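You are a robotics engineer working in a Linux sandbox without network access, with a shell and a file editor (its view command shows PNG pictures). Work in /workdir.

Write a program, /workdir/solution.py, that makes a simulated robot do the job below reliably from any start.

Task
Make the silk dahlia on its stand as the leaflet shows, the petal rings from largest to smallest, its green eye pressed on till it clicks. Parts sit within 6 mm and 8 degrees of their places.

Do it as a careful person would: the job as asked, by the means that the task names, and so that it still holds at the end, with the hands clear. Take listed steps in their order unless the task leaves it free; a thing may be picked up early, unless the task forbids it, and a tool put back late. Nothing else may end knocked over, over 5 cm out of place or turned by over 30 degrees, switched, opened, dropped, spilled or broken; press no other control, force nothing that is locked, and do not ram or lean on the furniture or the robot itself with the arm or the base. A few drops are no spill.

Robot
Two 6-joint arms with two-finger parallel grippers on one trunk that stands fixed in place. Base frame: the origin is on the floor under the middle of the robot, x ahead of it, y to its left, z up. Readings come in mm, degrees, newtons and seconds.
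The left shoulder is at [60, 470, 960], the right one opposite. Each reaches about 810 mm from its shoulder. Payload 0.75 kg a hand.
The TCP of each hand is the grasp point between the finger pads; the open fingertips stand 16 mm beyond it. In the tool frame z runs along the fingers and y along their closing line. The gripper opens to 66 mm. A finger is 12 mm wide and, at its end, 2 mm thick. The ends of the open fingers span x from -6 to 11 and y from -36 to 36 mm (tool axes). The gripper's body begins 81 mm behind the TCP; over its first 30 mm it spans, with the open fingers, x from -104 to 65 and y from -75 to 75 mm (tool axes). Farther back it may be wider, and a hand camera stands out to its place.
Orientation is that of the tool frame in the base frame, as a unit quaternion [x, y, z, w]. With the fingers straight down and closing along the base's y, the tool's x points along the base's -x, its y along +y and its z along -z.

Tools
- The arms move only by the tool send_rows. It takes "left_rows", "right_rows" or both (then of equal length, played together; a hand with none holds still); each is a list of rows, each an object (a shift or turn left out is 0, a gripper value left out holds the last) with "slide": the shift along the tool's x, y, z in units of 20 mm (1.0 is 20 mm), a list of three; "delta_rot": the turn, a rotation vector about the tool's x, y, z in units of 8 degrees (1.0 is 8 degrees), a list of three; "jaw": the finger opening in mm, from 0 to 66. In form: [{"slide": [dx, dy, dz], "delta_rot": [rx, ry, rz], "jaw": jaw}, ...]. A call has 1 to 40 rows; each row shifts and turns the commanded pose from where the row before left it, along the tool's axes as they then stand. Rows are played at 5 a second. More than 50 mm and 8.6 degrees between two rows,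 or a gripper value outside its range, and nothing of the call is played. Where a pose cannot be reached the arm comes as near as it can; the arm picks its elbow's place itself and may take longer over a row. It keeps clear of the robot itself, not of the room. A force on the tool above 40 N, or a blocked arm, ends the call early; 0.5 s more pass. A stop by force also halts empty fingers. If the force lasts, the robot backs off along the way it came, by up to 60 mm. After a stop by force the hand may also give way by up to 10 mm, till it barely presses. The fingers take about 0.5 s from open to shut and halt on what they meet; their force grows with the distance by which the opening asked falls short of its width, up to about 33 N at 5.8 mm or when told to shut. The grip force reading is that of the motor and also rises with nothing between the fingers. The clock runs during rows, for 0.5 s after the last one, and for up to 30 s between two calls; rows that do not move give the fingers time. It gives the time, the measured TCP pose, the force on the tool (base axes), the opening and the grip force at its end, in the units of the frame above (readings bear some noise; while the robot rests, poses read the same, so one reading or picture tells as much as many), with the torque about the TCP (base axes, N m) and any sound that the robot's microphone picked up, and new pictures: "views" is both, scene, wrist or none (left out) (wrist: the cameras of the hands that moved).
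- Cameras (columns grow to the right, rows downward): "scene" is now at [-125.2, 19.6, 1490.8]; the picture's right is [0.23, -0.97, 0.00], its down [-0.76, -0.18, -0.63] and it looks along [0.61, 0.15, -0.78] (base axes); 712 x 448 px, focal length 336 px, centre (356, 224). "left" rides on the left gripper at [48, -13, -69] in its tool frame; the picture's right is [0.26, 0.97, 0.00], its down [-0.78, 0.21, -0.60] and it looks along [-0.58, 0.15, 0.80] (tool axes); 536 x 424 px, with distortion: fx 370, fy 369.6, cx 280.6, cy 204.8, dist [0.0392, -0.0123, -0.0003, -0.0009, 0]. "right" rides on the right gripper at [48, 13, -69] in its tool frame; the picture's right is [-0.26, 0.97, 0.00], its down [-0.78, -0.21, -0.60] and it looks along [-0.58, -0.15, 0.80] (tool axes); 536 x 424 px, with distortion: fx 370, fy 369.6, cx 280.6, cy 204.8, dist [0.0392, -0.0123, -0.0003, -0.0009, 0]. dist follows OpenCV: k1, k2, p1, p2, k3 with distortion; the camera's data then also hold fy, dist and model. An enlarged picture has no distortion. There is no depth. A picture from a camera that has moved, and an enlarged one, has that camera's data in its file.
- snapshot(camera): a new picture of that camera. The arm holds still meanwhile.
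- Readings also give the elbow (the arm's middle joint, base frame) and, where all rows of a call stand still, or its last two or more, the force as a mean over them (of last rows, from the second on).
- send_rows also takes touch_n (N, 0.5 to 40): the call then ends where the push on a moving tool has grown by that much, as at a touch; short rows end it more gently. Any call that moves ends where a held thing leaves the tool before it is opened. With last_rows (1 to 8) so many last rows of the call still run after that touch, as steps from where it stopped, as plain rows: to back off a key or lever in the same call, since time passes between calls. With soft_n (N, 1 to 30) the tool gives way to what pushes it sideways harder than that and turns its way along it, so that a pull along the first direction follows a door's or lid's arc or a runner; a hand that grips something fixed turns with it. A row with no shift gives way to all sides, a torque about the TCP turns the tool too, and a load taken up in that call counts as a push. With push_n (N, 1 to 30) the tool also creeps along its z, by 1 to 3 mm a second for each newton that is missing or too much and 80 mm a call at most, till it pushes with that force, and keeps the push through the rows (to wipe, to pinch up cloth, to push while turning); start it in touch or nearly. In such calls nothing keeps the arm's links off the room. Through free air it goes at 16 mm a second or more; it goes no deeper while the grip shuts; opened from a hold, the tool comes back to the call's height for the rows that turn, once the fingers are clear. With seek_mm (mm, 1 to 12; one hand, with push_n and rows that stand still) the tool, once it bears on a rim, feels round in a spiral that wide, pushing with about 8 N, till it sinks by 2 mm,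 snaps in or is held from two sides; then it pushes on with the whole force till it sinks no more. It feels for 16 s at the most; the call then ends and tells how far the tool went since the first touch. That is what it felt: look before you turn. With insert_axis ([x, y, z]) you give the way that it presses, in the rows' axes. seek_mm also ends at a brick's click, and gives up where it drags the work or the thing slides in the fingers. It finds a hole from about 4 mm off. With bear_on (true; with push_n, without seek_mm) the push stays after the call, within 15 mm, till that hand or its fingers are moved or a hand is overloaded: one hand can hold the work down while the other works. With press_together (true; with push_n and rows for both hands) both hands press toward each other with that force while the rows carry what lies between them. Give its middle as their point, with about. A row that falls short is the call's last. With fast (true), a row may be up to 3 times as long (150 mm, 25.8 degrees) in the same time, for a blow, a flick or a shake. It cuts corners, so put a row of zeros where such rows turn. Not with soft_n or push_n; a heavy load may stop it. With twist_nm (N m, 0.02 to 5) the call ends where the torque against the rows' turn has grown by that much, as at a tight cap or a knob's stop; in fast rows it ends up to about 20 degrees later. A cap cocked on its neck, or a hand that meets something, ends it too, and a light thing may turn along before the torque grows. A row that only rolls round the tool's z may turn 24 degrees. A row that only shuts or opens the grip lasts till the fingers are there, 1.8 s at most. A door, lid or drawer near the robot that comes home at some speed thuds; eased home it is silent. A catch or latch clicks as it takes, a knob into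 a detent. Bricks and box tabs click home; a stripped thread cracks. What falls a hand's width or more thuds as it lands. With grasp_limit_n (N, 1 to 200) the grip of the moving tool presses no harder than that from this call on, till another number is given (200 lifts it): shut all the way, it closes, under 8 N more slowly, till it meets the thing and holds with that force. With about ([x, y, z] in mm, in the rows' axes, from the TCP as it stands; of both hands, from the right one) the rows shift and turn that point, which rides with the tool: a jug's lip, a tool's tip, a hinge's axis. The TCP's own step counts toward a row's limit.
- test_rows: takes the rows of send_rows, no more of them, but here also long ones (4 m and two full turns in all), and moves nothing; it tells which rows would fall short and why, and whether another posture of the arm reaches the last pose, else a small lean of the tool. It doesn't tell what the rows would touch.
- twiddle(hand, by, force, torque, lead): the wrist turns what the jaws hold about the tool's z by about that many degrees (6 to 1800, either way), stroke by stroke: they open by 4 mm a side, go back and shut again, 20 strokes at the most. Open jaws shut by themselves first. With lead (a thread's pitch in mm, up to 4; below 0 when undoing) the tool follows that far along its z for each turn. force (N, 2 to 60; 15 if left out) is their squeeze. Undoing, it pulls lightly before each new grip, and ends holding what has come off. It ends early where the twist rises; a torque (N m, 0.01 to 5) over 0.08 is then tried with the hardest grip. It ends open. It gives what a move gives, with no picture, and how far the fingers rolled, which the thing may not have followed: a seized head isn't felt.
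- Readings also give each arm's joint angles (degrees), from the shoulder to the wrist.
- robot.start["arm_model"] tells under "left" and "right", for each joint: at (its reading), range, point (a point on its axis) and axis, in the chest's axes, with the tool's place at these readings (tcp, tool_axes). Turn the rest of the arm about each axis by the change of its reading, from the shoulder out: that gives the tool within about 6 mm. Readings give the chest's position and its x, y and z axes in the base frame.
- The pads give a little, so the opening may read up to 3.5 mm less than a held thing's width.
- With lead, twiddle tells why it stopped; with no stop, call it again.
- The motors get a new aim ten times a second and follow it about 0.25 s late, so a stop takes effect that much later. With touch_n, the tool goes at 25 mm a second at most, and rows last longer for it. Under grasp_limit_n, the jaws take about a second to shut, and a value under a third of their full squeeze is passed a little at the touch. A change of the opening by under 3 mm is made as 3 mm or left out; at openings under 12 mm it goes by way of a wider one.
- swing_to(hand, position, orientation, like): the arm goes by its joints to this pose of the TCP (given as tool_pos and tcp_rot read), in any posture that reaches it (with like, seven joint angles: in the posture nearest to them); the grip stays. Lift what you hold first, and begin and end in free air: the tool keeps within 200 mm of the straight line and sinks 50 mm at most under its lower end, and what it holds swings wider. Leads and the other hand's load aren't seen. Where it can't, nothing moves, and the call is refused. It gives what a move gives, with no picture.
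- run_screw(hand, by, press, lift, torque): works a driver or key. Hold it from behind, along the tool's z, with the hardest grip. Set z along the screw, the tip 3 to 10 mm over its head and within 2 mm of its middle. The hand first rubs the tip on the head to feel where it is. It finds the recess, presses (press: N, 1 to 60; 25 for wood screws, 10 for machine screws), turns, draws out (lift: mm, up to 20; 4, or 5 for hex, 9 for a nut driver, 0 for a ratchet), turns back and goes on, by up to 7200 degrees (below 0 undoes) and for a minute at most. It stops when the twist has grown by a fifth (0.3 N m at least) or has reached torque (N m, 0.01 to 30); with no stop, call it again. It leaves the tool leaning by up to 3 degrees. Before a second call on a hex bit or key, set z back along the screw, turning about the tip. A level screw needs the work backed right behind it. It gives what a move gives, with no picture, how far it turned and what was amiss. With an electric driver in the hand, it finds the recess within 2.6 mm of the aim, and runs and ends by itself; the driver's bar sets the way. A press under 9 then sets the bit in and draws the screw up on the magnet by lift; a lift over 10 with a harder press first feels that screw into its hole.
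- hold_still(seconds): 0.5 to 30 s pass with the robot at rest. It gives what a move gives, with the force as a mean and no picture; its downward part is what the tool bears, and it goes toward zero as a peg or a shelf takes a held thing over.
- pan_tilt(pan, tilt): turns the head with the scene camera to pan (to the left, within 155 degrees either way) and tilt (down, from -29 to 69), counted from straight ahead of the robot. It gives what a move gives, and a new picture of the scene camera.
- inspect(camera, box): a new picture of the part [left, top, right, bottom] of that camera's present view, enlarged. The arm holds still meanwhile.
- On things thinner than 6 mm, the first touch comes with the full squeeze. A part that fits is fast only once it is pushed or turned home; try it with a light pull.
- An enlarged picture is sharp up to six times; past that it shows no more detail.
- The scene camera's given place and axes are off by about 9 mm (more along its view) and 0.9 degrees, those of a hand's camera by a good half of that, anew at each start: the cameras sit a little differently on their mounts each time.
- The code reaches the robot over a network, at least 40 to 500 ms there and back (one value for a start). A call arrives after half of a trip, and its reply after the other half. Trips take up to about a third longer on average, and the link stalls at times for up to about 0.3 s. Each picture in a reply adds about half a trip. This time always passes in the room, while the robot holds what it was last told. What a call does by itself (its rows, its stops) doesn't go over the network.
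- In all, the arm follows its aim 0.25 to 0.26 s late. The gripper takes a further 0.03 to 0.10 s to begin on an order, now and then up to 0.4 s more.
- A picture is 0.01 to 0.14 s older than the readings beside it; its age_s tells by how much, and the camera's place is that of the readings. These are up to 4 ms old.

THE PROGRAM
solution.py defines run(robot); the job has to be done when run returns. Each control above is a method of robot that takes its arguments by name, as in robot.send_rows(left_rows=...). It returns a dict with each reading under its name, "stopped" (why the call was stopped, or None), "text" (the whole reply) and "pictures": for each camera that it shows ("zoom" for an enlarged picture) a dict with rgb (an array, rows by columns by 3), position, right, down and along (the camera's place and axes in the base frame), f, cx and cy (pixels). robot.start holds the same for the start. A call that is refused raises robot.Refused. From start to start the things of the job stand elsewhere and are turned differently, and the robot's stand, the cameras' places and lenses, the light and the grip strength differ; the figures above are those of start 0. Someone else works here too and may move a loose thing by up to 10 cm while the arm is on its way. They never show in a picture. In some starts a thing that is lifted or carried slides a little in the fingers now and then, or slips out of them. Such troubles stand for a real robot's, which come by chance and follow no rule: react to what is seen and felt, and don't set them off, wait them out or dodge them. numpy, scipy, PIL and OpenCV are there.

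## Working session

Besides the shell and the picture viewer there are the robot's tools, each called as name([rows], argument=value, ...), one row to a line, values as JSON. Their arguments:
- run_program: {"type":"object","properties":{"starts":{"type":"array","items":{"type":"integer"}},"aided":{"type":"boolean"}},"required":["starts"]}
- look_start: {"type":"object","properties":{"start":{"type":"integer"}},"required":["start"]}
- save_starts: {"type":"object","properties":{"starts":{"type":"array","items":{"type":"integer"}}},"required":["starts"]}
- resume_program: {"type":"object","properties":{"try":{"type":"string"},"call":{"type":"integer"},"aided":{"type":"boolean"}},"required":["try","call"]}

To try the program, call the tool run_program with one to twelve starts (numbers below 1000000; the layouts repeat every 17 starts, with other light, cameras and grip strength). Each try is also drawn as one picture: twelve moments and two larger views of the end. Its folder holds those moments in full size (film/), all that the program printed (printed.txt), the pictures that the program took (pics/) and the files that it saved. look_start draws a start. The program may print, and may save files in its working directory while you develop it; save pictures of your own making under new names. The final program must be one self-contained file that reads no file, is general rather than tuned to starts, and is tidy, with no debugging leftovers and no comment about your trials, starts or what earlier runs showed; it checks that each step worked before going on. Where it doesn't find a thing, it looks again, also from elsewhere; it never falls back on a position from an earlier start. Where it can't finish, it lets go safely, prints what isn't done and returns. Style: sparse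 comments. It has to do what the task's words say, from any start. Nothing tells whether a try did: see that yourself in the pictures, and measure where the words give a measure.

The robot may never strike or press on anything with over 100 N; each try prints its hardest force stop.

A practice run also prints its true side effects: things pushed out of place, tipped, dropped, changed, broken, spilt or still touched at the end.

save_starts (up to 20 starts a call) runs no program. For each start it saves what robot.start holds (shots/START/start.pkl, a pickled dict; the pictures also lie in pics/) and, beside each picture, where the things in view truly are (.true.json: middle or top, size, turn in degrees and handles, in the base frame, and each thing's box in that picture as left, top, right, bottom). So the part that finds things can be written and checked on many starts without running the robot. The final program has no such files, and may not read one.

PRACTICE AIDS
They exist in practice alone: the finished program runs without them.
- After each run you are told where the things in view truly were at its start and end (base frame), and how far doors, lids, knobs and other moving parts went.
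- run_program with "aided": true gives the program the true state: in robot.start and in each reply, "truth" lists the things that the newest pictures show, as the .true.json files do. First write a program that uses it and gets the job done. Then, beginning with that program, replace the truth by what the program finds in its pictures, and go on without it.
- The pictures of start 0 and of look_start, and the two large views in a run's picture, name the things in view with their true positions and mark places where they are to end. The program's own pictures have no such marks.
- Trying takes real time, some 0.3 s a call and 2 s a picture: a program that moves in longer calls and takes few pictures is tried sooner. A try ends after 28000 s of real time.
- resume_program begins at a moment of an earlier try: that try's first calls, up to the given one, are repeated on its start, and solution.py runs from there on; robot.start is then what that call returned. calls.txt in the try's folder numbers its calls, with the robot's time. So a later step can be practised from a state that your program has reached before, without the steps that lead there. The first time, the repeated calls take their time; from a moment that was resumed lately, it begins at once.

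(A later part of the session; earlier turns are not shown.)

View /tmp/m.png

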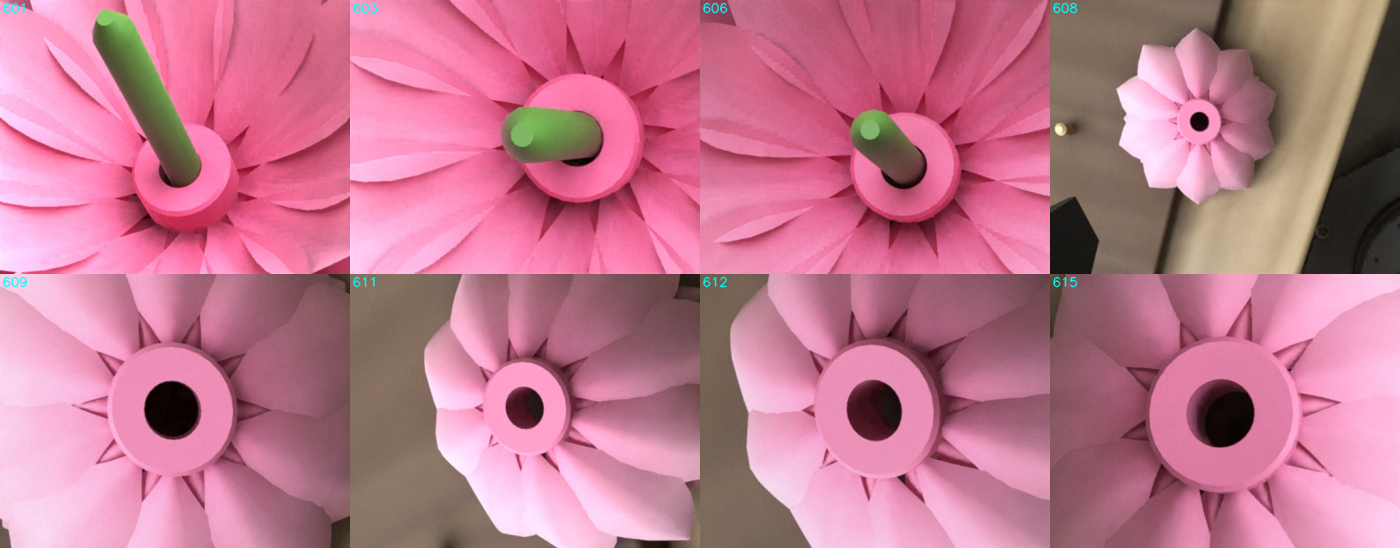

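```bash
cd /workdir; cat src/d_find.py
```

```text
RAYS = 192
STEM_LENGTH, KNOB, TIP_HEIGHT = 178.0, 122.0, 143.5  # the knob counts down from the tip, the tip up from the stand
STEM_TIP = ((1, 0), (2.46, 3.5), (2.46, 8))
PROFILES = {"yellow": ((10.9, -4.9), (14.9, -2.8), (14.9, -1.6), (8.7, 8.8)),
            "green": ((1, 0), (2.5, 3.5), (6.4, KNOB), (6.4, KNOB + 11), (2.5, STEM_LENGTH))}
EYE_PROFILE = ((3, 0.3), (6.2, 1.4), (8, 3.7), (8, 13.4), (7.4, 14))


def edge_field(view, scale):
    """Edge directions as doubled angles, with strong edges counting no more than clear ones."""
    small = cv2.resize(view.rgb, None, fx=scale, fy=scale, interpolation=cv2.INTER_AREA)
    small = cv2.GaussianBlur(np.log(small + 25), (0, 0), 0.6)
    gx, gy = (cv2.Sobel(small, cv2.CV_32F, *d) / 8 for d in ((1, 0), (0, 1)))
    field = np.dstack([(gx * gx - gy * gy).sum(2), (2 * gx * gy).sum(2)])
    return field / (norm(field)[..., None] + 0.03 ** 2)


def candidates(view, guess, axes, shape, detail, spread, sizes=(0.92, 1, 1.08), count=5):
    """Places and axes near the guess at which a shape fits the edges best; detail is in mm."""
    scale = min(1.0, 1 / view.scale(guess) / detail)
    field = edge_field(view, scale)
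    middle = view.project(guess)
    best, which, tried = np.full(field.shape[:2], -9, np.float32), np.zeros(field.shape[:2], int), []
    for axis in axes:
        pixels, normals = line_outline(view, shape(view, guess, axis))
        doubled = np.stack([normals[:, 0] ** 2 - normals[:, 1] ** 2, 2 * normals[:, 0] * normals[:, 1]], 1)
        for size in sizes:
            cells = np.round((pixels - middle)[:, ::-1] * scale * size).astype(int)
            half = np.abs(cells).max()
            kernel = np.zeros((2 * half + 1, 2 * half + 1, 2), np.float32)
            np.add.at(kernel, tuple(cells.T + half), doubled / len(cells))
            score = sum(cv2.filter2D(field[..., k], -1, kernel[..., k], borderType=cv2.BORDER_CONSTANT) for k in (0, 1))
            which[score > best] = len(tried)
            best = np.maximum(best, score)
            tried.append((axis, size))
    rows, columns = np.nonzero((best == ndimage.maximum_filter(best, 7)) & (best > 0.12))
    pixels = (np.stack([columns, rows], 1) + 0.5) / scale
    near = np.nonzero(norm(pixels - middle) < spread * view.scale(guess))[0]
    found = []
    for i in near[np.argsort(-best[rows[near], columns[near]])][:count]:
        axis, size = tried[which[rows[i], columns[i]]]
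        found.append((view.eye + view.ray(pixels[i]) * view.depth(guess) / size, axis))
    return found


def axes_round(axis, most):
    """Directions that cover a cone about the axis."""
    u, v = cross_axes(axis)
    found = [axis]
    for tilt in np.arange(14, most + 1, 14):
        for a in np.linspace(0, 2 * np.pi, int(tilt / 2.4), endpoint=False):
            found.append(turn((u * np.cos(a) + v * np.sin(a)) * tilt) @ axis)
    return found


def circle_poses(view, pixels, radius):
    """The two (centre, axis) of a circle of this radius that is seen through these pixels."""
    ahead = unit(view.ray(pixels.mean(0)))
    frame = np.array([*cross_axes(ahead), ahead])
    local = view.ray(pixels) @ frame.T
    x, y = (local[:, :2] / local[:, 2:]).T
    a, b, c, d, e = np.linalg.lstsq(np.stack([x * x, 2 * x * y, y * y, 2 * x, 2 * y], 1), np.ones(len(x)), rcond=None)[0]
    (low, mid, high), vectors = np.linalg.eigh([[a, b, d], [b, c, e], [d, e, -1]])
    if not low < 0 < mid:
        return []
    along, aside = vectors[:, 0] * np.sign(vectors[2, 0]) @ frame, vectors[:, 2] @ frame
    s, c = np.sqrt((high - mid) / (high - low)), np.sqrt((mid - low) / (high - low))
    return [(view.eye + radius * (k * low * s * aside + high * c * along) / np.sqrt(-low * high), -k * s * aside - c * along)
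            for k in (-1, 1)]


def first_edges(view, centre, axis, start, end):
    """Going from one radius of a plain face to another, the radius at which its colour first changes, all round."""
    radii = np.linspace(start, end, int(abs(end - start) * view.scale(centre) * 2) + 8)
    strip = view.colours(view.project(centre + circle(0, axis, 1, RAYS)[:, None] * radii[:, None]))
    slope = norm(np.gradient(ndimage.gaussian_filter(strip, (1.5, 1.5, 0), mode=("wrap", "nearest", "nearest")), axis=1))
    most, grain = slope.max(1, keepdims=True), np.median(slope[:, :len(radii) // 4])
    ridge = (slope == ndimage.maximum_filter1d(slope, 9, 1)) & (slope > np.clip(3 * grain + 0.12, 0.03 * most, 0.7 * most))
    peak = ridge[:, 1:-1].argmax(1) + 1
    a, b, c = (slope[np.arange(RAYS), peak + k] for k in (-1, 0, 1))
    found = start + (peak + 0.5 * (a - c) / np.minimum(a - 2 * b + c, -1e-9)) * (radii[1] - start)
    return np.where(ridge[:, 1:-1].any(1), found, 0)


def rounded(radii, width):
    """The radii of the ellipse that most of these lie on."""
    a = np.arange(RAYS) * 2 * np.pi / RAYS
    waves = np.stack([np.ones(RAYS), np.cos(a), np.sin(a), np.cos(2 * a), np.sin(2 * a)], 1)
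    spacings = np.array([[0, 2, 4, 6, 8], [0, 1.25, 2.5, 3.75, 5], [0, 1, 2, 5, 6.5], [0, 1.5, 3.3, 4.8, 7.3]]) * RAYS / 10
    picks = (np.arange(RAYS)[:, None, None] + spacings.astype(int)).reshape(-1, 5) % RAYS
    fits = np.linalg.solve(waves[picks], radii[picks][..., None])[..., 0] @ waves.T
    fit = fits[np.argmax(np.sum((radii > 0) / (1 + ((fits - radii) / width) ** 2), 1))]
    for _ in range(4):
        weight = 1 / (1 + ((fit - radii) / width) ** 2)
        fit = waves @ np.linalg.lstsq(waves * weight[:, None], radii * weight, rcond=None)[0]
    return fit


def fit_bore(view, centre, axis, bore, face):
    """Both poses of a bore's rim in a flat, plain face, and a mark up to 1."""
    for _ in range(3):
        pixel = 1 / view.scale(centre)
        found = first_edges(view, centre, axis, bore + 1.9, bore - 1.3)
        radii = rounded(found, 0.7 * pixel)
        rim = view.project(centre + circle(0, axis, 1, RAYS) * radii[:, None])
        poses = circle_poses(view, rim, bore) if np.abs(radii - bore).max() < 2.2 else []
        if not poses:
            return [(centre, axis)] * 2, 0.0
        poses.sort(key=lambda pose: -pose[1] @ axis)
        centre, axis = poses[0]
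    outer = first_edges(view, centre, axis, (bore + face) / 2, face + 1.2)
    return poses, np.mean(np.abs(found - radii) < pixel) * min(1, 0.4 + np.mean(np.abs(outer - face) < 0.3 + pixel))


def find_bore(view, guess, axis, bore, face, spread, tilt, posts=()):
    def shape(view, top, axis):
        return np.vstack([circle_lines(top, axis, radius, 96) for radius in (bore, face)])

    best = [(guess, axis)] * 2, 0.0
    found = candidates(view, guess, axes_round(axis, tilt), shape, bore / 5, spread)
    for centre, start in [*found, (guess, axis), *((centre, axis) for centre, _ in found)]:
        poses, mark = fit_bore(view, centre, start, bore, face)
        if mark > best[1] and 0.8 < view.depth(poses[0][0]) / view.depth(guess) < 1.25 and gap_to(poses[0][0], posts) > 0:
            best = sorted(poses, key=lambda pose: -pose[1] @ axis), mark
        if best[1] > 0.85:
            break
    return best


def find_shape(view, guess, axes, shape, detail, spread, fits=None, tilt=3, count=8):
    """The best fit of a shape near the guess, as (top, axis, share); `fits` can turn a fit down."""
    best = guess, axes[0], 0.0
    for top, axis in candidates(view, guess, axes, shape, detail, spread, (0.96, 1, 1.04), count):
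        reach = max(4, int(1.5 * detail * view.scale(guess)))
        found = fit_shape([view], shape, top, axis, (reach, max(2, reach // 2), 2), (0.02 * view.depth(guess), tilt))
        if found[2] > best[2] and (fits is None or fits(view, *found[:2])):
            best = found
        if best[2] > 0.85:
            break
    return best


def tip_lines(view, top, axis):
    return np.vstack([circle_lines(top, axis, 1, 48), turned_lines(view, top, axis, STEM_TIP, 0.35, True)])


def hole_lines(view, top, axis):
    return np.vstack([circle_lines(top, axis, 4.5), circle_lines(top - 2 * axis, axis, 3.0, 32)])


def rim_lines(view, top, axis):
    return circle_lines(top, axis, 50, 96)


def eye_lines(view, middle, axis):
    return turned_lines(view, middle + 7 * axis, axis, EYE_PROFILE, 1)


def find_eye(view, middle, axes, spread, tilt):
    """Fit the eye's outline to the patch of its own hue."""
    hue, saturation, _ = cv2.split(cv2.cvtColor(view.rgb / 255, cv2.COLOR_RGB2HSV))
    rows, columns = np.indices(hue.shape)
    near = norm(np.dstack([columns, rows]) - view.project(middle)) < (spread + 4) * view.scale(middle)
    lime = near & (np.abs(hue - 74) < 17) & (saturation > 0.4)
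    if not lime.any():
        return middle, axes[0], 0.0
    patch = copy.copy(view)
    likeness = np.clip(1.6 - np.abs(hue - np.median(hue[lime])) / 11, 0, 1) * np.clip((saturation - 0.15) / 0.2, 0, 1)
    patch.rgb = np.dstack([120 * cv2.GaussianBlur(likeness, (0, 0), 1)] * 3)
    best = middle, axes[0], 0.0
    for axis in axes:
        found = find_shape(patch, middle, [axis], eye_lines, 0.8, spread, tilt=tilt, count=2)
        if found[2] > best[2] + 0.03:
            best = found
    return best


def is_green(view, top, axis):
    red, green, blue = np.median(view.colours(view.project(circle(top, axis, 0.6, 16))), 0)
    return green > 0.97 * red and 0.36 * green < blue < 0.9 * green


def is_dark(view, top, axis):
    inner, outer = (view.colours(view.project(circle(top, axis, radius, 16))).sum(1) for radius in (1.5, 7))
    return np.median(inner) < 0.7 * np.percentile(outer, 25)


FEATURES = {"stem's tip": (tip_lines, 0.14, 0.66, is_green),
            "stand's hole": (hole_lines, 0.6, 0.42, is_dark)}


def greenness(colours):
    red, green, blue = np.moveaxis(colours, -1, 0)
    return (green - np.maximum(red, blue)) / (red + green + blue + 10)


def find_rod(view, guess):
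    """How far the stem lies to the side of the guess, and that side's direction."""
    side, offsets = unit(np.cross(UP, guess - view.eye)), np.arange(-30, 30, 0.1)
    strip = guess + side * offsets[:, None] + UP * np.arange(-10, 11)[:, None, None]
    green = greenness(view.colours(view.project(strip)).mean(0))
    labels, count = ndimage.label(green > 0.6 * np.percentile(green, 30) + 0.4 * green.max())
    runs = [offsets[labels == label] for label in range(1, count + 1)]
    middles = [run.mean() for run in runs if 3.5 < np.ptp(run) < 15]
    if not middles or green.max() < 0.03:
        raise Trouble("the stem's foot is not to be seen")
    return min(middles, key=abs), side


def find_leaves(view, top, axis):
    """The direction of a collar's leaves."""
    ways = circle(0, axis, 1, 360)
    green = greenness(view.colours(view.project(top - axis * 14 + ways[:, None] * np.arange(22, 50, 2)[:, None]))) > 0.02
    return ways[np.argmax(ndimage.gaussian_filter1d(green.mean(1).reshape(2, -1).sum(0), 15, mode="wrap"))]


def petal_span(view, top, axis):
    """The width of a pink ring; the gaps between its petals make it some 8 mm less than its size."""
    radii = np.arange(15, 85)
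    pixels = view.project(top + circle(0, axis, 1, 96)[:, None] * radii[:, None])
    red, green, blue = np.moveaxis(view.colours(pixels), -1, 0)
    pink = (red + blue - 2 * green) / (red + green + blue + 10)
    ends = np.argmax(pink < 0.6 * np.percentile(pink[:, 5], 25), 1)
    seen = view.shows(pixels[np.arange(96), ends]) & (ends > 0)
    return 2 * np.percentile(radii[ends[seen]], 65) if seen.any() else 2 * radii[-1]


def outline_planes(view, colour, guess):
    """Planes through the camera that touch the patch of this colour nearest the guess, as outward normal and offset."""
    hue, saturation, _ = cv2.split(cv2.cvtColor(view.rgb / 255, cv2.COLOR_RGB2HSV))
    low, high, least = {"yellow": (28, 58, 0.74), "green": (56, 150, 0.25)}[colour]
    mask = ndimage.binary_opening((hue > low) & (hue < high) & (saturation > least))
    labels = ndimage.label(ndimage.binary_dilation(mask, iterations=4))[0] * mask
    rows, columns = np.nonzero(mask & (np.bincount(labels.ravel())[labels] > 100 * view.scale(guess) ** 2))
    if not len(rows):
        return np.zeros((0, 4))
    pixels = np.stack([columns, rows], 1).astype(np.float32) + 0.5
    nearest = np.argmin(norm(pixels - view.project(guess)))
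    hull = cv2.convexHull(pixels[labels[rows, columns] == labels[rows[nearest], columns[nearest]]])[:, 0]
    normals = unit(np.cross(view.ray(np.roll(hull, -1, 0)), view.ray(hull)))
    return np.c_[normals, normals @ view.eye][view.shows(hull) & np.roll(view.shows(hull), -1)]


def fit_outline(planes, profile, guess):
    """The top and axis of a turned shape that touches the planes, and how far off them it is."""
    def misses(x):
        along = planes[:, :3] @ unit(x[3:])
        reach = np.max([radius * np.sqrt(1 - along ** 2) - depth * along for radius, depth in profile], 0)
        return np.r_[planes[:, :3] @ x[:3] + reach - planes[:, 3], norm(x[3:]) - 1, (x[:3] - guess) / 300]

    fits = [least_squares(misses, np.r_[guess + axis * profile[-1][1] / 2, axis], loss="soft_l1", f_scale=0.5)
            for axis in (UP, -UP, *circle(0, UP, 1, 6))]
    best = min(fits, key=lambda fit: fit.cost)
    return best.x[:3], unit(best.x[3:]), np.median(np.abs(best.fun))


def likely_axis(seen, sight, before, noise, square):
    """A tilt hardly shows from straight ahead: weigh what is seen against what was known. Pads hold a cylinder square."""
    lean, side = np.radians(np.meshgrid(lean_of(before) + np.arange(-60, 60.1, 0.5), np.arange(-40, 40.1, 0.5)))
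    axes = np.stack([np.sin(lean) * np.cos(side), np.sin(side), -np.cos(lean) * np.cos(side)], -1).reshape(-1, 3)
    flat = across(np.vstack([seen, axes]), sight)
    squash = (flat[:, :, None] * flat[:, None]).reshape(-1, 9) / 2
    cost = (norm(squash[1:] - squash[0]) / noise) ** 2 + 3 * np.log1p((angle(axes, before) / 2.5) ** 2)
    return axes[np.argmin(cost + 4 * square * np.log1p((axes[:, 1] / 0.025) ** 2))]


def crossing(rays):
    """The point nearest to rays given as (start, direction), and its greatest distance from one."""
    blocks = [np.eye(3) - np.outer(unit(way), unit(way)) for _, way in rays]
    point = np.linalg.solve(sum(blocks), sum(block @ start for block, (start, _) in zip(blocks, rays)))
    return point, max(norm(block @ (point - start)) for block, (start, _) in zip(blocks, rays))
```

```bash
cd /workdir; ls tools; ls -t tools | head -5; cat src/a_motion.py
```

```text
bores.py
chk_bores.py
chk_survey.py
deep.py
drop.py
drops.py
elb.py
ends.py
env.py
fake.py
forces.py
grips.py
jumps.py
kin.py
logs.py
mont.py
p.sh
pics.py
pinch.py
plot.py
show.py
spans.py
stub.py
sub.py
surveys.py
t.sh
test2.py
test3.py
test4.py
tips.py
tr.py
drops.py
pinch.py
pics.py
spans.py
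drop.py
import contextlib
import copy
import itertools

import cv2
import numpy as np
from scipy import ndimage
from scipy.optimize import least_squares, linear_sum_assignment
from scipy.spatial.transform import Rotation

UP = np.array([0.0, 0.0, 1.0])
HANDS = ("left", "right")


class Trouble(Exception):
    """A step did not work."""


def unit(v):
    v = np.asarray(v, float)
    return v / np.linalg.norm(v, axis=-1, keepdims=True)


def norm(v):
    return np.linalg.norm(v, axis=-1)


def turn(vector):
    return Rotation.from_rotvec(vector, degrees=True).as_matrix()


def turn_of(matrix):
    return Rotation.from_matrix(matrix).as_rotvec(degrees=True)


def angle(a, b):
    return np.degrees(np.arccos(np.clip(np.sum(unit(a) * unit(b), -1), -1, 1)))


def turn_onto(a, b):
    axis = np.cross(a, b)
    return turn(unit(axis) * angle(a, b)) if norm(axis) > 1e-9 else np.eye(3)


def heading(degrees):
    a = np.radians(degrees)
    return np.stack([np.cos(a), np.sin(a), np.zeros_like(a)], -1)


def across(v, axis):
    return v - np.sum(v * axis, -1, keepdims=True) * axis


def cross_axes(axis):
    u = unit(np.cross(axis, [0, 1, 0] if abs(axis[1]) < 0.9 else [1, 0, 0]))
    return u, np.cross(axis, u)


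def leaning(axis, toward, lean):
    """Tool axes with the fingers leaning off -axis and the hand camera on top."""
    toward = unit(across(toward, axis))
    c, s = np.cos(np.radians(lean)), np.sin(np.radians(lean))
    x, z = toward * c + axis * s, toward * s - axis * c
    return np.stack([x, np.cross(z, x), z], -1)


def leanings(axis, leans):
    """Tool axes for these leans toward all sides, and the lean of each."""
    sides = circle(0, axis, 1, 72)
    return np.array([leaning(axis, toward, lean) for lean in leans for toward in sides]), np.repeat(leans, len(sides))


def lean_of(axis):
    """The lean of the fingers against an axis that is given in the tool's frame."""
    return np.degrees(np.arctan2(axis[0], -axis[2]))


class Arm:
    """Kinematics, and moves that allow for the sag and friction of the joints."""

    LOW = np.array([-170, -100, 24, -168, -100, -170.0])  # a nearly straight elbow could bend the wrong way
    HIGH = np.array([170, 67, 170, 168, 120, 170.0])

    def __init__(self, robot, hand):
        self.robot, self.hand = robot, hand
        model = robot.start["arm_model"][hand]
        points = np.array(model["point"]) + robot.start["chest position"]
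        tcp = np.array(model["tcp"]) + robot.start["chest position"]
        self.shoulder = points[1]
        self.links = norm(np.diff([points[1], points[3], points[5], tcp], axis=0))
        self.crook = np.degrees(np.arctan2(60, 300))
        self.signs = np.array([-1, 1, 1, -1, 1, -1] if hand == "left" else [1] * 6)
        self.side = 1 if hand == "left" else -1
        self.zero, self.aim, self.bias, self.offset = np.zeros(6), np.zeros(6), np.zeros(3), np.zeros(3)
        self.read(robot.start)
        self.fix, self.way, self.heard_click = np.zeros((6, 2)), np.zeros(6), False
        self.aim = self.q + self.slack(self.q)[0]
        self.doubt = np.tile(np.diag([0.3, 0.15]) ** 2, (6, 1, 1))

    def read(self, reply):
        name = self.hand + "_"
        self.reply = reply
        self.width = reply[name + "gripper_width"]
        self.force = np.array(reply[name + "contact_force"], float)
        self.motors = np.array(reply[name + "joint angles"])[[0, 1, 3, 4, 5, 6]] * self.signs
        self.told = np.array(reply[name + "tool_pos"], float), Rotation.from_quat(reply[name + "tcp_rot"]).as_matrix()
        self.locate(self.told[0] + self.bias, self.told[1])

    def locate(self, p, R):
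        """The true pose from one that the motors give."""
        self.motors = self.ik(p + self.offset, R, self.motors)
        self.correct(self.zero)

    def correct(self, zero, shift=0.0):
        """Set the joints' offsets, and shift the whole arm."""
        self.aim, self.zero = self.aim + zero - self.zero, zero
        self.shoulder, self.offset = self.shoulder + shift, self.offset + shift
        self.q = self.motors + self.zero
        self.p, self.R = self.fk(self.q)

    def chain(self, q):
        """Elbow, wrist, TCP and tool axes."""
        q = np.asarray(q, float)
        out = heading(q[..., 0])
        upper, fore = np.radians(q[..., 1:2] + self.crook), np.radians(q[..., 1:2] + q[..., 2:3])
        elbow = self.shoulder + self.links[0] * (out * np.sin(upper) + UP * np.cos(upper))
        wrist = elbow + self.links[1] * (out * np.sin(fore) + UP * np.cos(fore))
        R = self.forearm(q[..., 0], q[..., 1] + q[..., 2])
        R = R @ Rotation.from_euler("ZYZ", q[..., 3:], degrees=True).as_matrix()
        return elbow, wrist, wrist + self.links[2] * R[..., 2], R

    @staticmethod
    def forearm(waist, slope):
        return Rotation.from_euler("ZY", np.stack([waist, slope], -1), degrees=True).as_matrix()

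    def fk(self, q):
        return self.chain(q)[2:]

    def ik(self, p, R, near=None):
        """Joint angles, elbow up; out of reach the elbow comes out straight."""
        a, b, c = self.links
        w = p - c * R[..., 2] - self.shoulder
        far = np.minimum(norm(w), a + b - 1e-6)
        waist = np.degrees(np.arctan2(w[..., 1], w[..., 0]))
        slope = np.degrees(np.arctan2(norm(w[..., :2]), w[..., 2]))
        upper = slope - np.degrees(np.arccos(np.clip((a * a + far * far - b * b) / (2 * a * far), -1, 1)))
        fore = slope + np.degrees(np.arccos(np.clip((b * b + far * far - a * a) / (2 * b * far), -1, 1)))
        M = np.swapaxes(self.forearm(waist, fore), -1, -2) @ R
        wrist = np.degrees([np.arctan2(M[..., 1, 2], M[..., 0, 2]), np.arccos(np.clip(M[..., 2, 2], -1, 1)),
                            np.arctan2(M[..., 2, 1], -M[..., 2, 0])])
        q = np.stack([waist, upper - self.crook, fore - upper + self.crook, *wrist], -1)
        if near is None:
            return q
        both = np.array([q, q * [1, 1, 1, 1, -1, 1] + [0, 0, 0, 180, 0, 180]])
        both = near + (both - near + 180) % 360 - 180
        return both[np.argmin(norm(both - near))]

    def margin(self, q):
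        return np.minimum(q - self.zero - self.LOW, self.HIGH - q + self.zero).min(-1)

    def slack(self, q):
        """Sag and half the friction band of each joint, in degrees of command."""
        load = norm((self.chain(q)[1] - self.shoulder)[:2]) / 420
        sag = np.array([0, -load, -0.5 * np.sin(np.radians(q[1] + q[2])), 0, -0.05, 0])
        band = np.array([0.12, 0.35 + 0.38 * load, 0.43, 0.2, 0.2, 0.22])
        return sag + self.fix[:, 0], np.maximum(band + self.fix[:, 1], 0.03)

    def rows(self, start, goal):
        """The fewest rows from one aim to another, and the aim after each."""
        count = int(np.abs(goal - start).max() / 12)
        while True:
            count += 1
            aims = np.linspace(start, goal, count + 1)
            p, R = self.fk(aims - self.zero)
            slides = np.einsum("nji,nj->ni", R[:-1], np.diff(p, axis=0))
            turns = turn_of(np.swapaxes(R[:-1], 1, 2) @ R[1:])
            if norm(slides).max() < 46 and norm(turns).max() < 8.3:
                return [({"slide": (slide / 20).tolist(), "delta_rot": (spin / 8).tolist()}, aim)
                        for slide, spin, aim in zip(slides, turns, aims[1:])]

    def send(self, aims, jaw=None, rest=1, **options):
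        aims = [self.aim, *aims]
        steps = [step for pair in zip(aims, aims[1:]) for step in self.rows(*pair)] + [({}, aims[-1]) for _ in range(rest)]
        if jaw is not None:
            steps[0][0]["jaw"] = float(np.clip(jaw, 0, 66))
        for first in range(0, len(steps), 40):
            rows, aims = zip(*steps[first:first + 40])
            self.read(self.robot.send_rows(**{self.hand + "_rows": list(rows)}, **options))
            self.aim = aims[-1]
            self.heard_click |= any(word in str(self.reply.get("heard")) for word in ("snap", "click"))
            if self.reply["stopped"] or "out of reach" in self.reply["text"]:
                self.aim, self.way = self.q, np.zeros(6)
                self.doubt[:, 0, 0] += 1
                raise Trouble(self.reply["stopped"] or "the arm fell short of a pose")

    def follow(self, path, jaw=None, **options):
        """Go through joint angles; each joint's command leads by its friction."""
        start, path = self.q, np.array(path)
        ways = np.diff(np.vstack([start, path]), axis=0)
        ways = np.clip(ways * len(path) / [0.03, 0.03, 0.04, 0.1, 0.1, 0.1], -1, 1)
        aims = []
        for q, way in zip([start, *path], [ways[0], *ways]):
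            sag, band = self.slack(q)
            aims.append(q + sag + band * way)
        self.way = ways[-1]
        self.send(aims, jaw, **options)
        self.learn(path[-1] - self.q, ways[-1], norm(path[-1] - start))

    def learn(self, short, way, travel):
        """Update each joint's sag and friction; a stretched arm tells little about them."""
        bend = np.sin(np.radians(np.clip(1.5 * (self.q[2] - self.crook), 3, 90)))
        noise = np.array([0.1, 0.1 / bend, 0.18 / bend, 0.4, 0.3 / bend, 0.4]) ** 2
        for j in range(6):
            self.doubt[j] += np.diag([0.03 ** 2 + min(0.008 * travel, 0.3) ** 2, 0.01 ** 2])
            if abs(way[j]) == 1:
                h = np.array([1, way[j]])
                gain = self.doubt[j] @ h / (h @ self.doubt[j] @ h + noise[j])
                self.fix[j] += gain * np.clip(short[j], -2, 2)
                self.doubt[j] -= np.outer(gain, h @ self.doubt[j])

    def line(self, p, R, step):
        spin = turn_of(R @ self.R.T)
        count = int(max(norm(p - self.p) / step, norm(spin) / 6)) + 1
        path = [self.q]
        for s in np.arange(1, count + 1) / count:
            path.append(self.ik(self.p + (p - self.p) * s, turn(spin * s) @ self.R, path[-1]))
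        return np.array(path[1:])

    def move(self, p, R=None, step=20, **options):
        path = self.line(np.asarray(p, float), self.R if R is None else R, step)
        if self.margin(path).min() < min(self.margin(self.q), 0) - 3.5:
            raise Trouble("a pose is out of reach")
        self.follow(path, **options)

    def rise(self, height):
        """Go straight up, and inward as far as the arm's length calls for."""
        goals = self.p + UP * height - heading(self.q[0]) * np.linspace(0, 2 * height, 15)[:, None]
        self.move(goals[np.argmax(np.minimum(self.ik(goals, self.R)[:, 2], 28))], step=10)

    def creep(self, goal, point, way=-UP, within=0.4):
        """A short step of a point of the tool: onward with the arm, sideways with the wrist, whose friction is least."""
        miss = goal - self.at(point)
        p, R = self.fk(self.q + 0.01 * np.eye(6)[3:5])
        step = np.linalg.solve(np.vstack([(p + R @ point - self.at(point)) / 0.01, way]).T, miss)
        if norm(across(miss, way)) < within:
            step = np.array([0, 0, miss @ way])
        p, R = self.fk(self.aim)
        aim = self.ik(p + way * max(step[2], 0), R, self.aim)
        aim[3:5] += 0.8 * step[:2]
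        turning = np.where(np.abs(aim - self.aim) > 0.06, np.sign(aim - self.aim), self.way)
        aim[3:5] += 0.125 * (turning - self.way)[3:5] * step[:2].any()
        self.way = turning
        self.send(np.linspace(self.aim, aim, int(norm(miss) / 4) + 2)[1:])

    def lower(self, goal, point, heights, way=-UP, within=0.4):
        """Creep through these heights over the goal; False if something blocks the way."""
        for height in heights:
            self.creep(goal - way * height, point, way, within)
            if self.force[2] > 6.5:
                return False
        return True

    def hover(self, goal, point, height, within, way=-UP):
        for _ in range(8):
            if self.aside(goal, point, way) > within:
                self.creep(goal - way * height, point, way)

    def reach_for(self, goal, point, clear, way):
        """Line up at a clear height and creep to the goal; gives by how much the point stays short."""
        self.lower(goal, point, [clear + 4, clear + 1], way)
        self.hover(goal, point, clear, 0.9, way)
        free = self.lower(goal, point, np.linspace(clear, 0, int(clear / 3.5) + 2)[1:], way, 0.7)
        for _ in range(4):
            if free and ((goal - self.at(point)) @ way > 0.7 or self.aside(goal, point, way) > 1.2):
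                free = self.lower(goal, point, [0], way, 0.7)
        return (goal - self.at(point)) @ way

    def sink(self, goal, point, depth):
        """Go down past the goal in small steps; False if the load lands there."""
        for _ in range(9):
            height = (self.at(point) - goal)[2]
            if height < -depth or not self.lower(goal, point, [height - 2.5], within=0.9 if height > 1 else 5):
                break
        return (self.at(point) - goal)[2] < -depth

    def unload(self):
        """Take the push off the tool, so that it doesn't jump when it comes free."""
        if self.force[2] > 4:
            self.follow([self.q])

    def aside(self, goal, point, way=-UP):
        return norm(across(goal - self.at(point), way))

    def at(self, point):
        return self.p + self.R @ point

    def arc(self, start, goal):
        count = int(max(norm(self.fk(goal)[0] - self.fk(start)[0]) / 35, np.abs(goal - start).max() / 7)) + 1
        return np.linspace(start, goal, count + 1)[1:]

    def swing(self, q):
        p, R = self.fk(q - self.zero)
        self.read(self.robot.swing_to(hand=self.hand, position=p.tolist(),
                                      orientation=Rotation.from_matrix(R).as_quat().tolist(),
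                                      like=np.insert(q * self.signs, 2, 0).tolist()))
        self.aim, self.way = np.array(q, float), np.zeros(6)

    def grip(self, jaw, **options):
        self.send([], jaw, rest=2, **options)
```

```bash
cd /workdir; cat tools/pinch.py; cat src/f_table.py
```

```text
def petal_ends(view, top, axis, count=192):
    radii = np.arange(15, 85, 0.5)
    ways = circle(0, axis, 1, count)
    pixels = view.project(top + ways[:, None] * radii[:, None])
    red, green, blue = np.moveaxis(view.colours(pixels), -1, 0)
    pink = (red + blue - 2 * green) / (red + green + blue + 10)
    ends = np.argmax(pink < 0.6 * np.percentile(pink[:, 10], 25), 1)
    return ways, np.where(view.shows(pixels[np.arange(count), ends]) & (ends > 0), radii[ends], 0)


def truth_of(job, part):
    r = job.robot.snapshot(camera='scene')
    return [(t['centre'], t.get('tilt', 0)) for t in r['truth'] if 'ring' in t['name'] and abs(t['size'][0] - part.size) < 5]


def pinch(self, hand, part, inset, flipped):
    top, axis = self.locate(hand, part)
    self.face(hand, top, 210, axis=axis)
    level = top + axis * (-(part.length + part.rim) if flipped else part.rim)
    view = hand.look(top, 80)
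    ways, ends = petal_ends(view, level, axis)
    note('ends', top, axis, ends.astype(int).tolist())
    smooth = ndimage.gaussian_filter1d(ends, 1.5, mode='wrap')
    tips = np.nonzero((smooth == ndimage.maximum_filter1d(smooth, 9, mode='wrap')) & (ndimage.minimum_filter1d(ends, 15, mode='wrap') > 0.33 * part.size))[0]
    point = hand.tip - [0, 0, 2]
    best = None
    for k in tips:
        grip = level + ways[k] * (ends[k] - inset)
        grip[2] = level[2] + 2.5 if flipped else top[2] - part.length + (3 if part.size > 100 else 6)
        R = np.array([leaning(UP, -ways[k], lean) for lean in (25, 35, 45)])
        cost = self.rate(hand, [grip, grip + UP * 40], point, R) + np.array([4, 2, 0])
        if best is None or cost.min() < best[0]:
            best = cost.min(), grip, R[np.argmin(cost)]
    _, grip, R = best
    self.go(hand, hand.ik(grip + UP * 50 - R @ point, R), jaw=24)
    hand.move(grip + UP * 32 - R @ point, R, 8)
    short = hand.reach_for(grip, point, 22, -UP)
    hand.look(grip, 25)
    note('NOTE at', hand.at(point) - grip, hand.force)
    hand.unload()
    hand.grip(0, grasp_limit_n=20)
    hand.look(grip, 25)
    note('NOTE width', hand.width)
    real = -axis if flipped else axis
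    realtop = top - axis * part.length if flipped else top
    hand.load, hand.held = part, ((realtop - hand.p) @ hand.R, real @ hand.R)
    hand.move(hand.p + UP * 50, step=8, rest=2)
    hand.look(hand.at(hand.tip), 60)
    note('NOTE lifted', hand.width, truth_of(self, part))
    if hand.width < 2:
        raise Trouble('empty')
    hand.held = hand.held if flipped else (hand.held[0] - hand.held[1] * part.length, -hand.held[1])
    part.place = self.set_down(hand)
    self.back_off(hand)
    note('NOTE down', truth_of(self, part))


def work(self):
    for hand in self.hands:
        hand.swing(PARK)
    self.head = Head(self.robot)
    self.attempt(self.survey)
    hand = self.hands[0]
    self.attempt(self.calibrate, hand)
    for part, inset in zip(self.parts[3:7], (8, 8, 8, 8)):
        print('== ', part.name)
        for _ in range(2):
            try:
                pinch(self, hand, part, inset, truth_of(self, part)[0][1] > 90)
            except Trouble as t:
                note('TROUBLE', t)
                hand.load = None
                hand.grip(40)
                self.back_off(hand)
            self.survey()
Job.work = work


PINE = np.array([170, 142, 106])
LEAFLET = ((-205, 0), (205, 0)), ((-200, 95), (200, 95)), ((-210, 0), (-210, 130)), ((210, 0), (210, 130))


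def blurred(image, width):
    return cv2.GaussianBlur(image.astype(np.float32), (0, 0), width, borderType=cv2.BORDER_REPLICATE)


def room(mask):
    """The distance from each pixel to the nearest one outside the mask."""
    return cv2.distanceTransform(mask.astype(np.uint8), cv2.DIST_L2, 5)


def peaks(score, least, apart):
    """Pixels of the score's peaks, the highest first."""
    rows, columns = np.nonzero((score > least) & (score == ndimage.maximum_filter(score, apart)))
    found = []
    for k in np.argsort(-score[rows, columns])[:200]:
        if all(norm(pixel - [columns[k], rows[k]]) > apart / 2 for pixel in found):
            found.append(np.array([columns[k], rows[k]], float))
    return found


def match(image, shape, reach, turns, step=2):
    """How much more of the image lies inside shape(u, v) than round it, and at which turn most so."""
    small = cv2.resize(image.astype(np.float32), None, fx=1 / step, fy=1 / step, interpolation=cv2.INTER_AREA)
    y, x = np.mgrid[-reach // step:reach // step + 1, -reach // step:reach // step + 1] * step
    scores = []
    for c, s, _ in heading(turns):
        inside, outside = shape(x * c + y * s, y * c - x * s)
        scores.append(cv2.filter2D(small, -1, np.float32(inside / inside.sum() - outside / outside.sum())))
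    size, best = image.shape[::-1], np.float32(turns)[np.argmax(scores, 0)]
    return cv2.resize(np.max(scores, 0), size), cv2.resize(best, size, interpolation=cv2.INTER_NEAREST)


def collar_shape(u, v):
    leaves = np.hypot((np.abs(u) - 34) / 27, v / 15)
    return (leaves < 0.9) | (np.hypot(u, v) < 6), (leaves > 1.2) & (leaves < 1.5) & (np.abs(u) > 10)


def rod_shape(u, v):
    return (np.abs(u) < 88) & (np.abs(v) < 2.5), (np.abs(u) < 88) & (np.abs(np.abs(v) - 11) < 3)


class Table(View):
    """Pictures from one place, joined to a view straight down with a pixel to the millimetre of the table."""

    def __init__(self, views):
        eye, corner = views[0].eye, np.array(AREA)[::-1, 0]
        Camera.__init__(self, eye, [[0, 1, 0], [1, 0, 0], -UP], eye[2] - TABLE, eye[1::-1] - corner, np.ptp(AREA, 1)[::-1])
        self.pixels = np.dstack(np.indices(self.size[::-1])[::-1]) + 0.5
        self.points = self.place(self.pixels, TABLE)
        total, weights = 0.0, 1e-6
        for view in views:
            pixels = view.project(self.points)
            weight = np.clip(np.minimum(pixels, view.size - pixels).min(-1), 0, 20) * (view.depth(self.points) > 0)
            total, weights = total + view.colours(pixels) * weight[..., None], weights + weight
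        self.open = weights > 2
        rgb = total / weights[..., None]
        self.rgb = blurred(rgb * PINE / np.median(rgb[self.open], 0), 0.7)
        hue, self.saturation, self.value = cv2.split(cv2.cvtColor(self.rgb / 255, cv2.COLOR_RGB2HSV))
        self.hue = (hue + 90) % 360 - 90

    def place(self, pixels, z):
        return self.on_plane(pixels, UP * z)

    def coloured(self, low, high, saturation):
        return self.open & (self.hue > low) & (self.hue < high) & (self.saturation > saturation)

    def outline(self, points):
        mask = np.zeros(self.open.shape, np.uint8)
        return cv2.fillConvexPoly(mask, cv2.convexHull(self.project(points).astype(np.int32)), 1) > 0

    def covered(self, posts):
        """What lies in or behind these posts."""
        mask = np.zeros(self.open.shape, bool)
        for x, y, radius, top in posts:
            mask |= self.outline(np.vstack([circle([x, y, z], UP, radius) for z in (TABLE, min(top, self.eye[2] - 60))]))
        return mask

    def top(self):
        """What lies behind the table's front edge."""
        wood = blurred(self.coloured(20, 55, 0.2) & (self.value > 0.36), 4) > 0.8
        right, left = np.median(wood.argmax(0).reshape(2, -1), 1)
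        return self.pixels[..., 1] > right + (left - right) * (2 * self.pixels[..., 0] / self.size[0] - 0.5) + 12

    def leaflet(self):
        """Posts along the leaflet, which leans back by 30 degrees; found by its edges and its lowest rule."""
        field, best = edge_field(self, 0.25), (0.1, [])
        feet = np.stack(np.meshgrid(np.arange(590, 850, 4), np.arange(-240, 241, 4), TABLE), -1).reshape(-1, 1, 3)
        for back, size in itertools.product(heading(np.arange(-18, 19, 2)), (0.97, 1, 1.03)):
            sheet, scores = np.array([np.cross(UP, back), back / 2 + UP * 0.866]) * size, []
            for line in LEAFLET:
                pixels = self.project(feet + np.linspace(*line, 24) @ sheet)
                dx, dy = unit(pixels[:, -1] - pixels[:, 0]).T
                found = cv2.remap(field, np.float32(pixels / 4 - 0.5), None, cv2.INTER_LINEAR).mean(1)
                scores.append(np.maximum(found[:, 0] * (dy * dy - dx * dx) - found[:, 1] * 2 * dx * dy, 0.03))
            score = np.exp(np.log(scores).mean(0))
            if score.max() > best[0]:
                best = score.max(), feet[np.argmax(score)] + back * 58 + sheet[0] * np.arange(-180, 181, 20)[:, None]
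        return [(x, y, 66, 1005) for x, y, _ in best[1]]

    def stand(self, guess, spread):
        """The middle of the stand's top."""
        def is_grey(view, top, axis):
            columns, rows = np.clip(view.project(circle(top, axis, 42)), 0, view.size - 1).astype(int).T
            return np.percentile(self.saturation[rows, columns], 20) < 0.2

        top, _, share = find_shape(self, guess, [UP], rim_lines, 2, spread, is_grey, 0.1, 20)
        return self.place(self.project(top), STAND_TOP) if share > 0.3 else None

    def rods(self):
        """What is green, and what of that is thin."""
        green = self.coloured(52, 150, 0.25)
        return green, green & (room(room(green) < 5) > 7)

    def standing_stem(self):
        """The stem's tip."""
        green, thin = self.rods()
        heights = np.arange(-KNOB - 10, 11, 2)
        tips = self.place(self.pixels[thin][::2], BOARD + STEM_LENGTH)
        pixels = np.moveaxis(self.project(tips[:, None] + UP * heights[:, None]) - 0.5, -1, 0)[::-1]
        green, thin = (ndimage.map_coordinates(np.float32(room(~mask) < 3), pixels, order=0) for mask in (green, thin))
        score = (green @ (heights < 0) + thin @ np.where((heights > -KNOB) & (heights < 0), 1, -2)) / len(heights) / 2
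        return tips[np.argmax(score)] if score.max(initial=0) > 0.5 else None

    def lying_stem(self):
        """The stem's middle."""
        found = peaks(match(self.rods()[1], rod_shape, 90, np.arange(0, 180, 2.0))[0], 0.35, 100)
        return self.place(found[0], BOARD) if found else None

    def greens(self, collars, posts):
        """Pixels that may be leaf collars, and those that may be the calyx."""
        green, found = self.coloured(76, 150, 0.25) & ~self.covered(posts), []
        green = room(room(green) < 4) <= 4
        for _ in range(collars):
            score, turns = match(green, collar_shape, 80, np.arange(0, 180, 10.0))
            for pixel in peaks(score, 0.55, 60)[:1]:
                c, s, _ = heading(turns[int(pixel[1]), int(pixel[0])])
                offsets = self.pixels - pixel
                green &= np.hypot((offsets @ [c, s] / 68) ** 2, (offsets @ [-s, c] / 25) ** 2) > 1
                found.append(pixel)
        rest = peaks(blurred(green, 12), 0.07, 45)
        return found + rest[::-1], rest

    def pinks(self):
        """The middle, width and thickest place of each pink patch; patches that touch are parted at their neck."""
        pink = ndimage.binary_fill_holes(self.coloured(-60, 10, 0.2))
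        depth, labels = blurred(room(pink), 4), ndimage.label(pink)[0]
        seeds = np.array(peaks(depth, 7, 51)).reshape(-1, 2)
        cells = tuple(seeds.astype(int).T[::-1])
        found = []
        for k, label in enumerate(labels[cells]):
            pixels = self.pixels[labels == label]
            pixels = pixels[np.argmin(norm(pixels[:, None] - seeds) - depth[cells] + 1e4 * (labels[cells] != label), 1) == k]
            if len(pixels) > 300:
                points = self.place(cv2.convexHull(np.float32(pixels))[:, 0], BOARD + 18)
                points = across(points, unit(points.mean(0) - self.eye))
                found.append((pixels.mean(0), norm(points[:, None] - points).max(), seeds[k]))
        return found

    def creams(self, posts):
        """The cream ring hardly differs from the table but by the edges of its petals."""
        plain = self.open & (self.hue > 12) & (self.hue < 55) & (self.saturation < 0.62) & ~self.covered(posts)
        light = np.log(self.value + 0.05)
        gy, gx = np.gradient(light - blurred(light, 2.5))
        strength = np.hypot(gx, gy) + 1e-6
        weight = np.clip(strength / 0.012 - 0.6, 0, 1) * (room(plain) > 7) * (self.value > 0.9 * blurred(self.value, 14))
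        xx, xy, yy = (blurred(weight * a * b / strength ** 2, 11) for a, b in ((gx, gx), (gx, gy), (gy, gy)))
        score = xx + yy - np.hypot(xx - yy, 2 * xy)
        return peaks(score, 0.14, 50)[:3]

    def find(self, parts, posts):
        """Places at which each part may lie, the likeliest first; the posts are things that could pass for one."""
        collars, calyxes = self.greens(sum(part.colour == "leaf" for part in parts), posts)
        pixels = {"leaf": collars, "green": calyxes, "cream": self.creams(posts),
                  "yellow": peaks(blurred(self.coloured(30, 52, 0.68), 8), 0.15, 40),
                  "lime": peaks(blurred(room(self.coloured(52, 78, 0.5)) > 2.5, 5), 0.15, 30)}
        found = {part: pixels.get(part.colour, []) for part in parts}
        rings, pinks = [part for part in parts if part.colour == "pink"], self.pinks()
        misfit = np.array([width for _, width, _ in pinks]) - 0.965 * np.array([ring.size for ring in rings])[:, None]
        refused = [[sum(norm(self.project(place) - pixel) < 25 for place in ring.too_small) for pixel, _, _ in pinks]
                   for ring in rings]
        cost = np.minimum(misfit ** 2, 200 + np.abs(misfit)) + 500 * np.reshape(refused, misfit.shape)
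        for ring, pink in zip(*linear_sum_assignment(cost)):
            if misfit[ring, pink] > -30:
                middle, _, thickest = pinks[pink]
                found[rings[ring]] = [middle if misfit[ring, pink] < 10 else thickest]
        return {part: [np.r_[self.place(pixel, BOARD + (part.length + part.rim) * 0.6)[:2], BOARD + part.length]
                       for pixel in found[part]] for part in parts}

    def free_spots(self, hands, radius, things, posts):
        """Bare places on the table, first those well within these hands' reach and with room to work."""
        light = blurred(self.rgb[..., 1], 5)
        bare = (self.coloured(30, 64, 0.08) | self.open & (light > 0.95 * light.max())) & ~self.covered(things)
        bare &= (np.abs(self.rgb[..., 1] - light) < 0.15 * light) & (light > 0.75 * ndimage.grey_closing(light, (1, 331)))
        gap = room(np.pad(blurred(bare, 1.5) > 0.5, 1))[1:-1, 1:-1] - radius
        reach = np.max([np.abs(norm(self.points[..., :2] - hand.shoulder[:2]) - 470) for hand in hands], 0)
        cost = np.maximum(35 - gap, 0) * 10 + reach + 10 * np.maximum(reach - 190, 0)
        room_round = np.minimum(gap_to(self.points, posts), self.points[..., 1] - AREA[1][0] - 20)
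        cost += 200 * (self.points[..., 0] < 340) + np.maximum(140 - room_round, 0)
        return self.points[::25, ::25].reshape(-1, 3)[np.argsort(cost[::25, ::25].ravel())[:150]]
```

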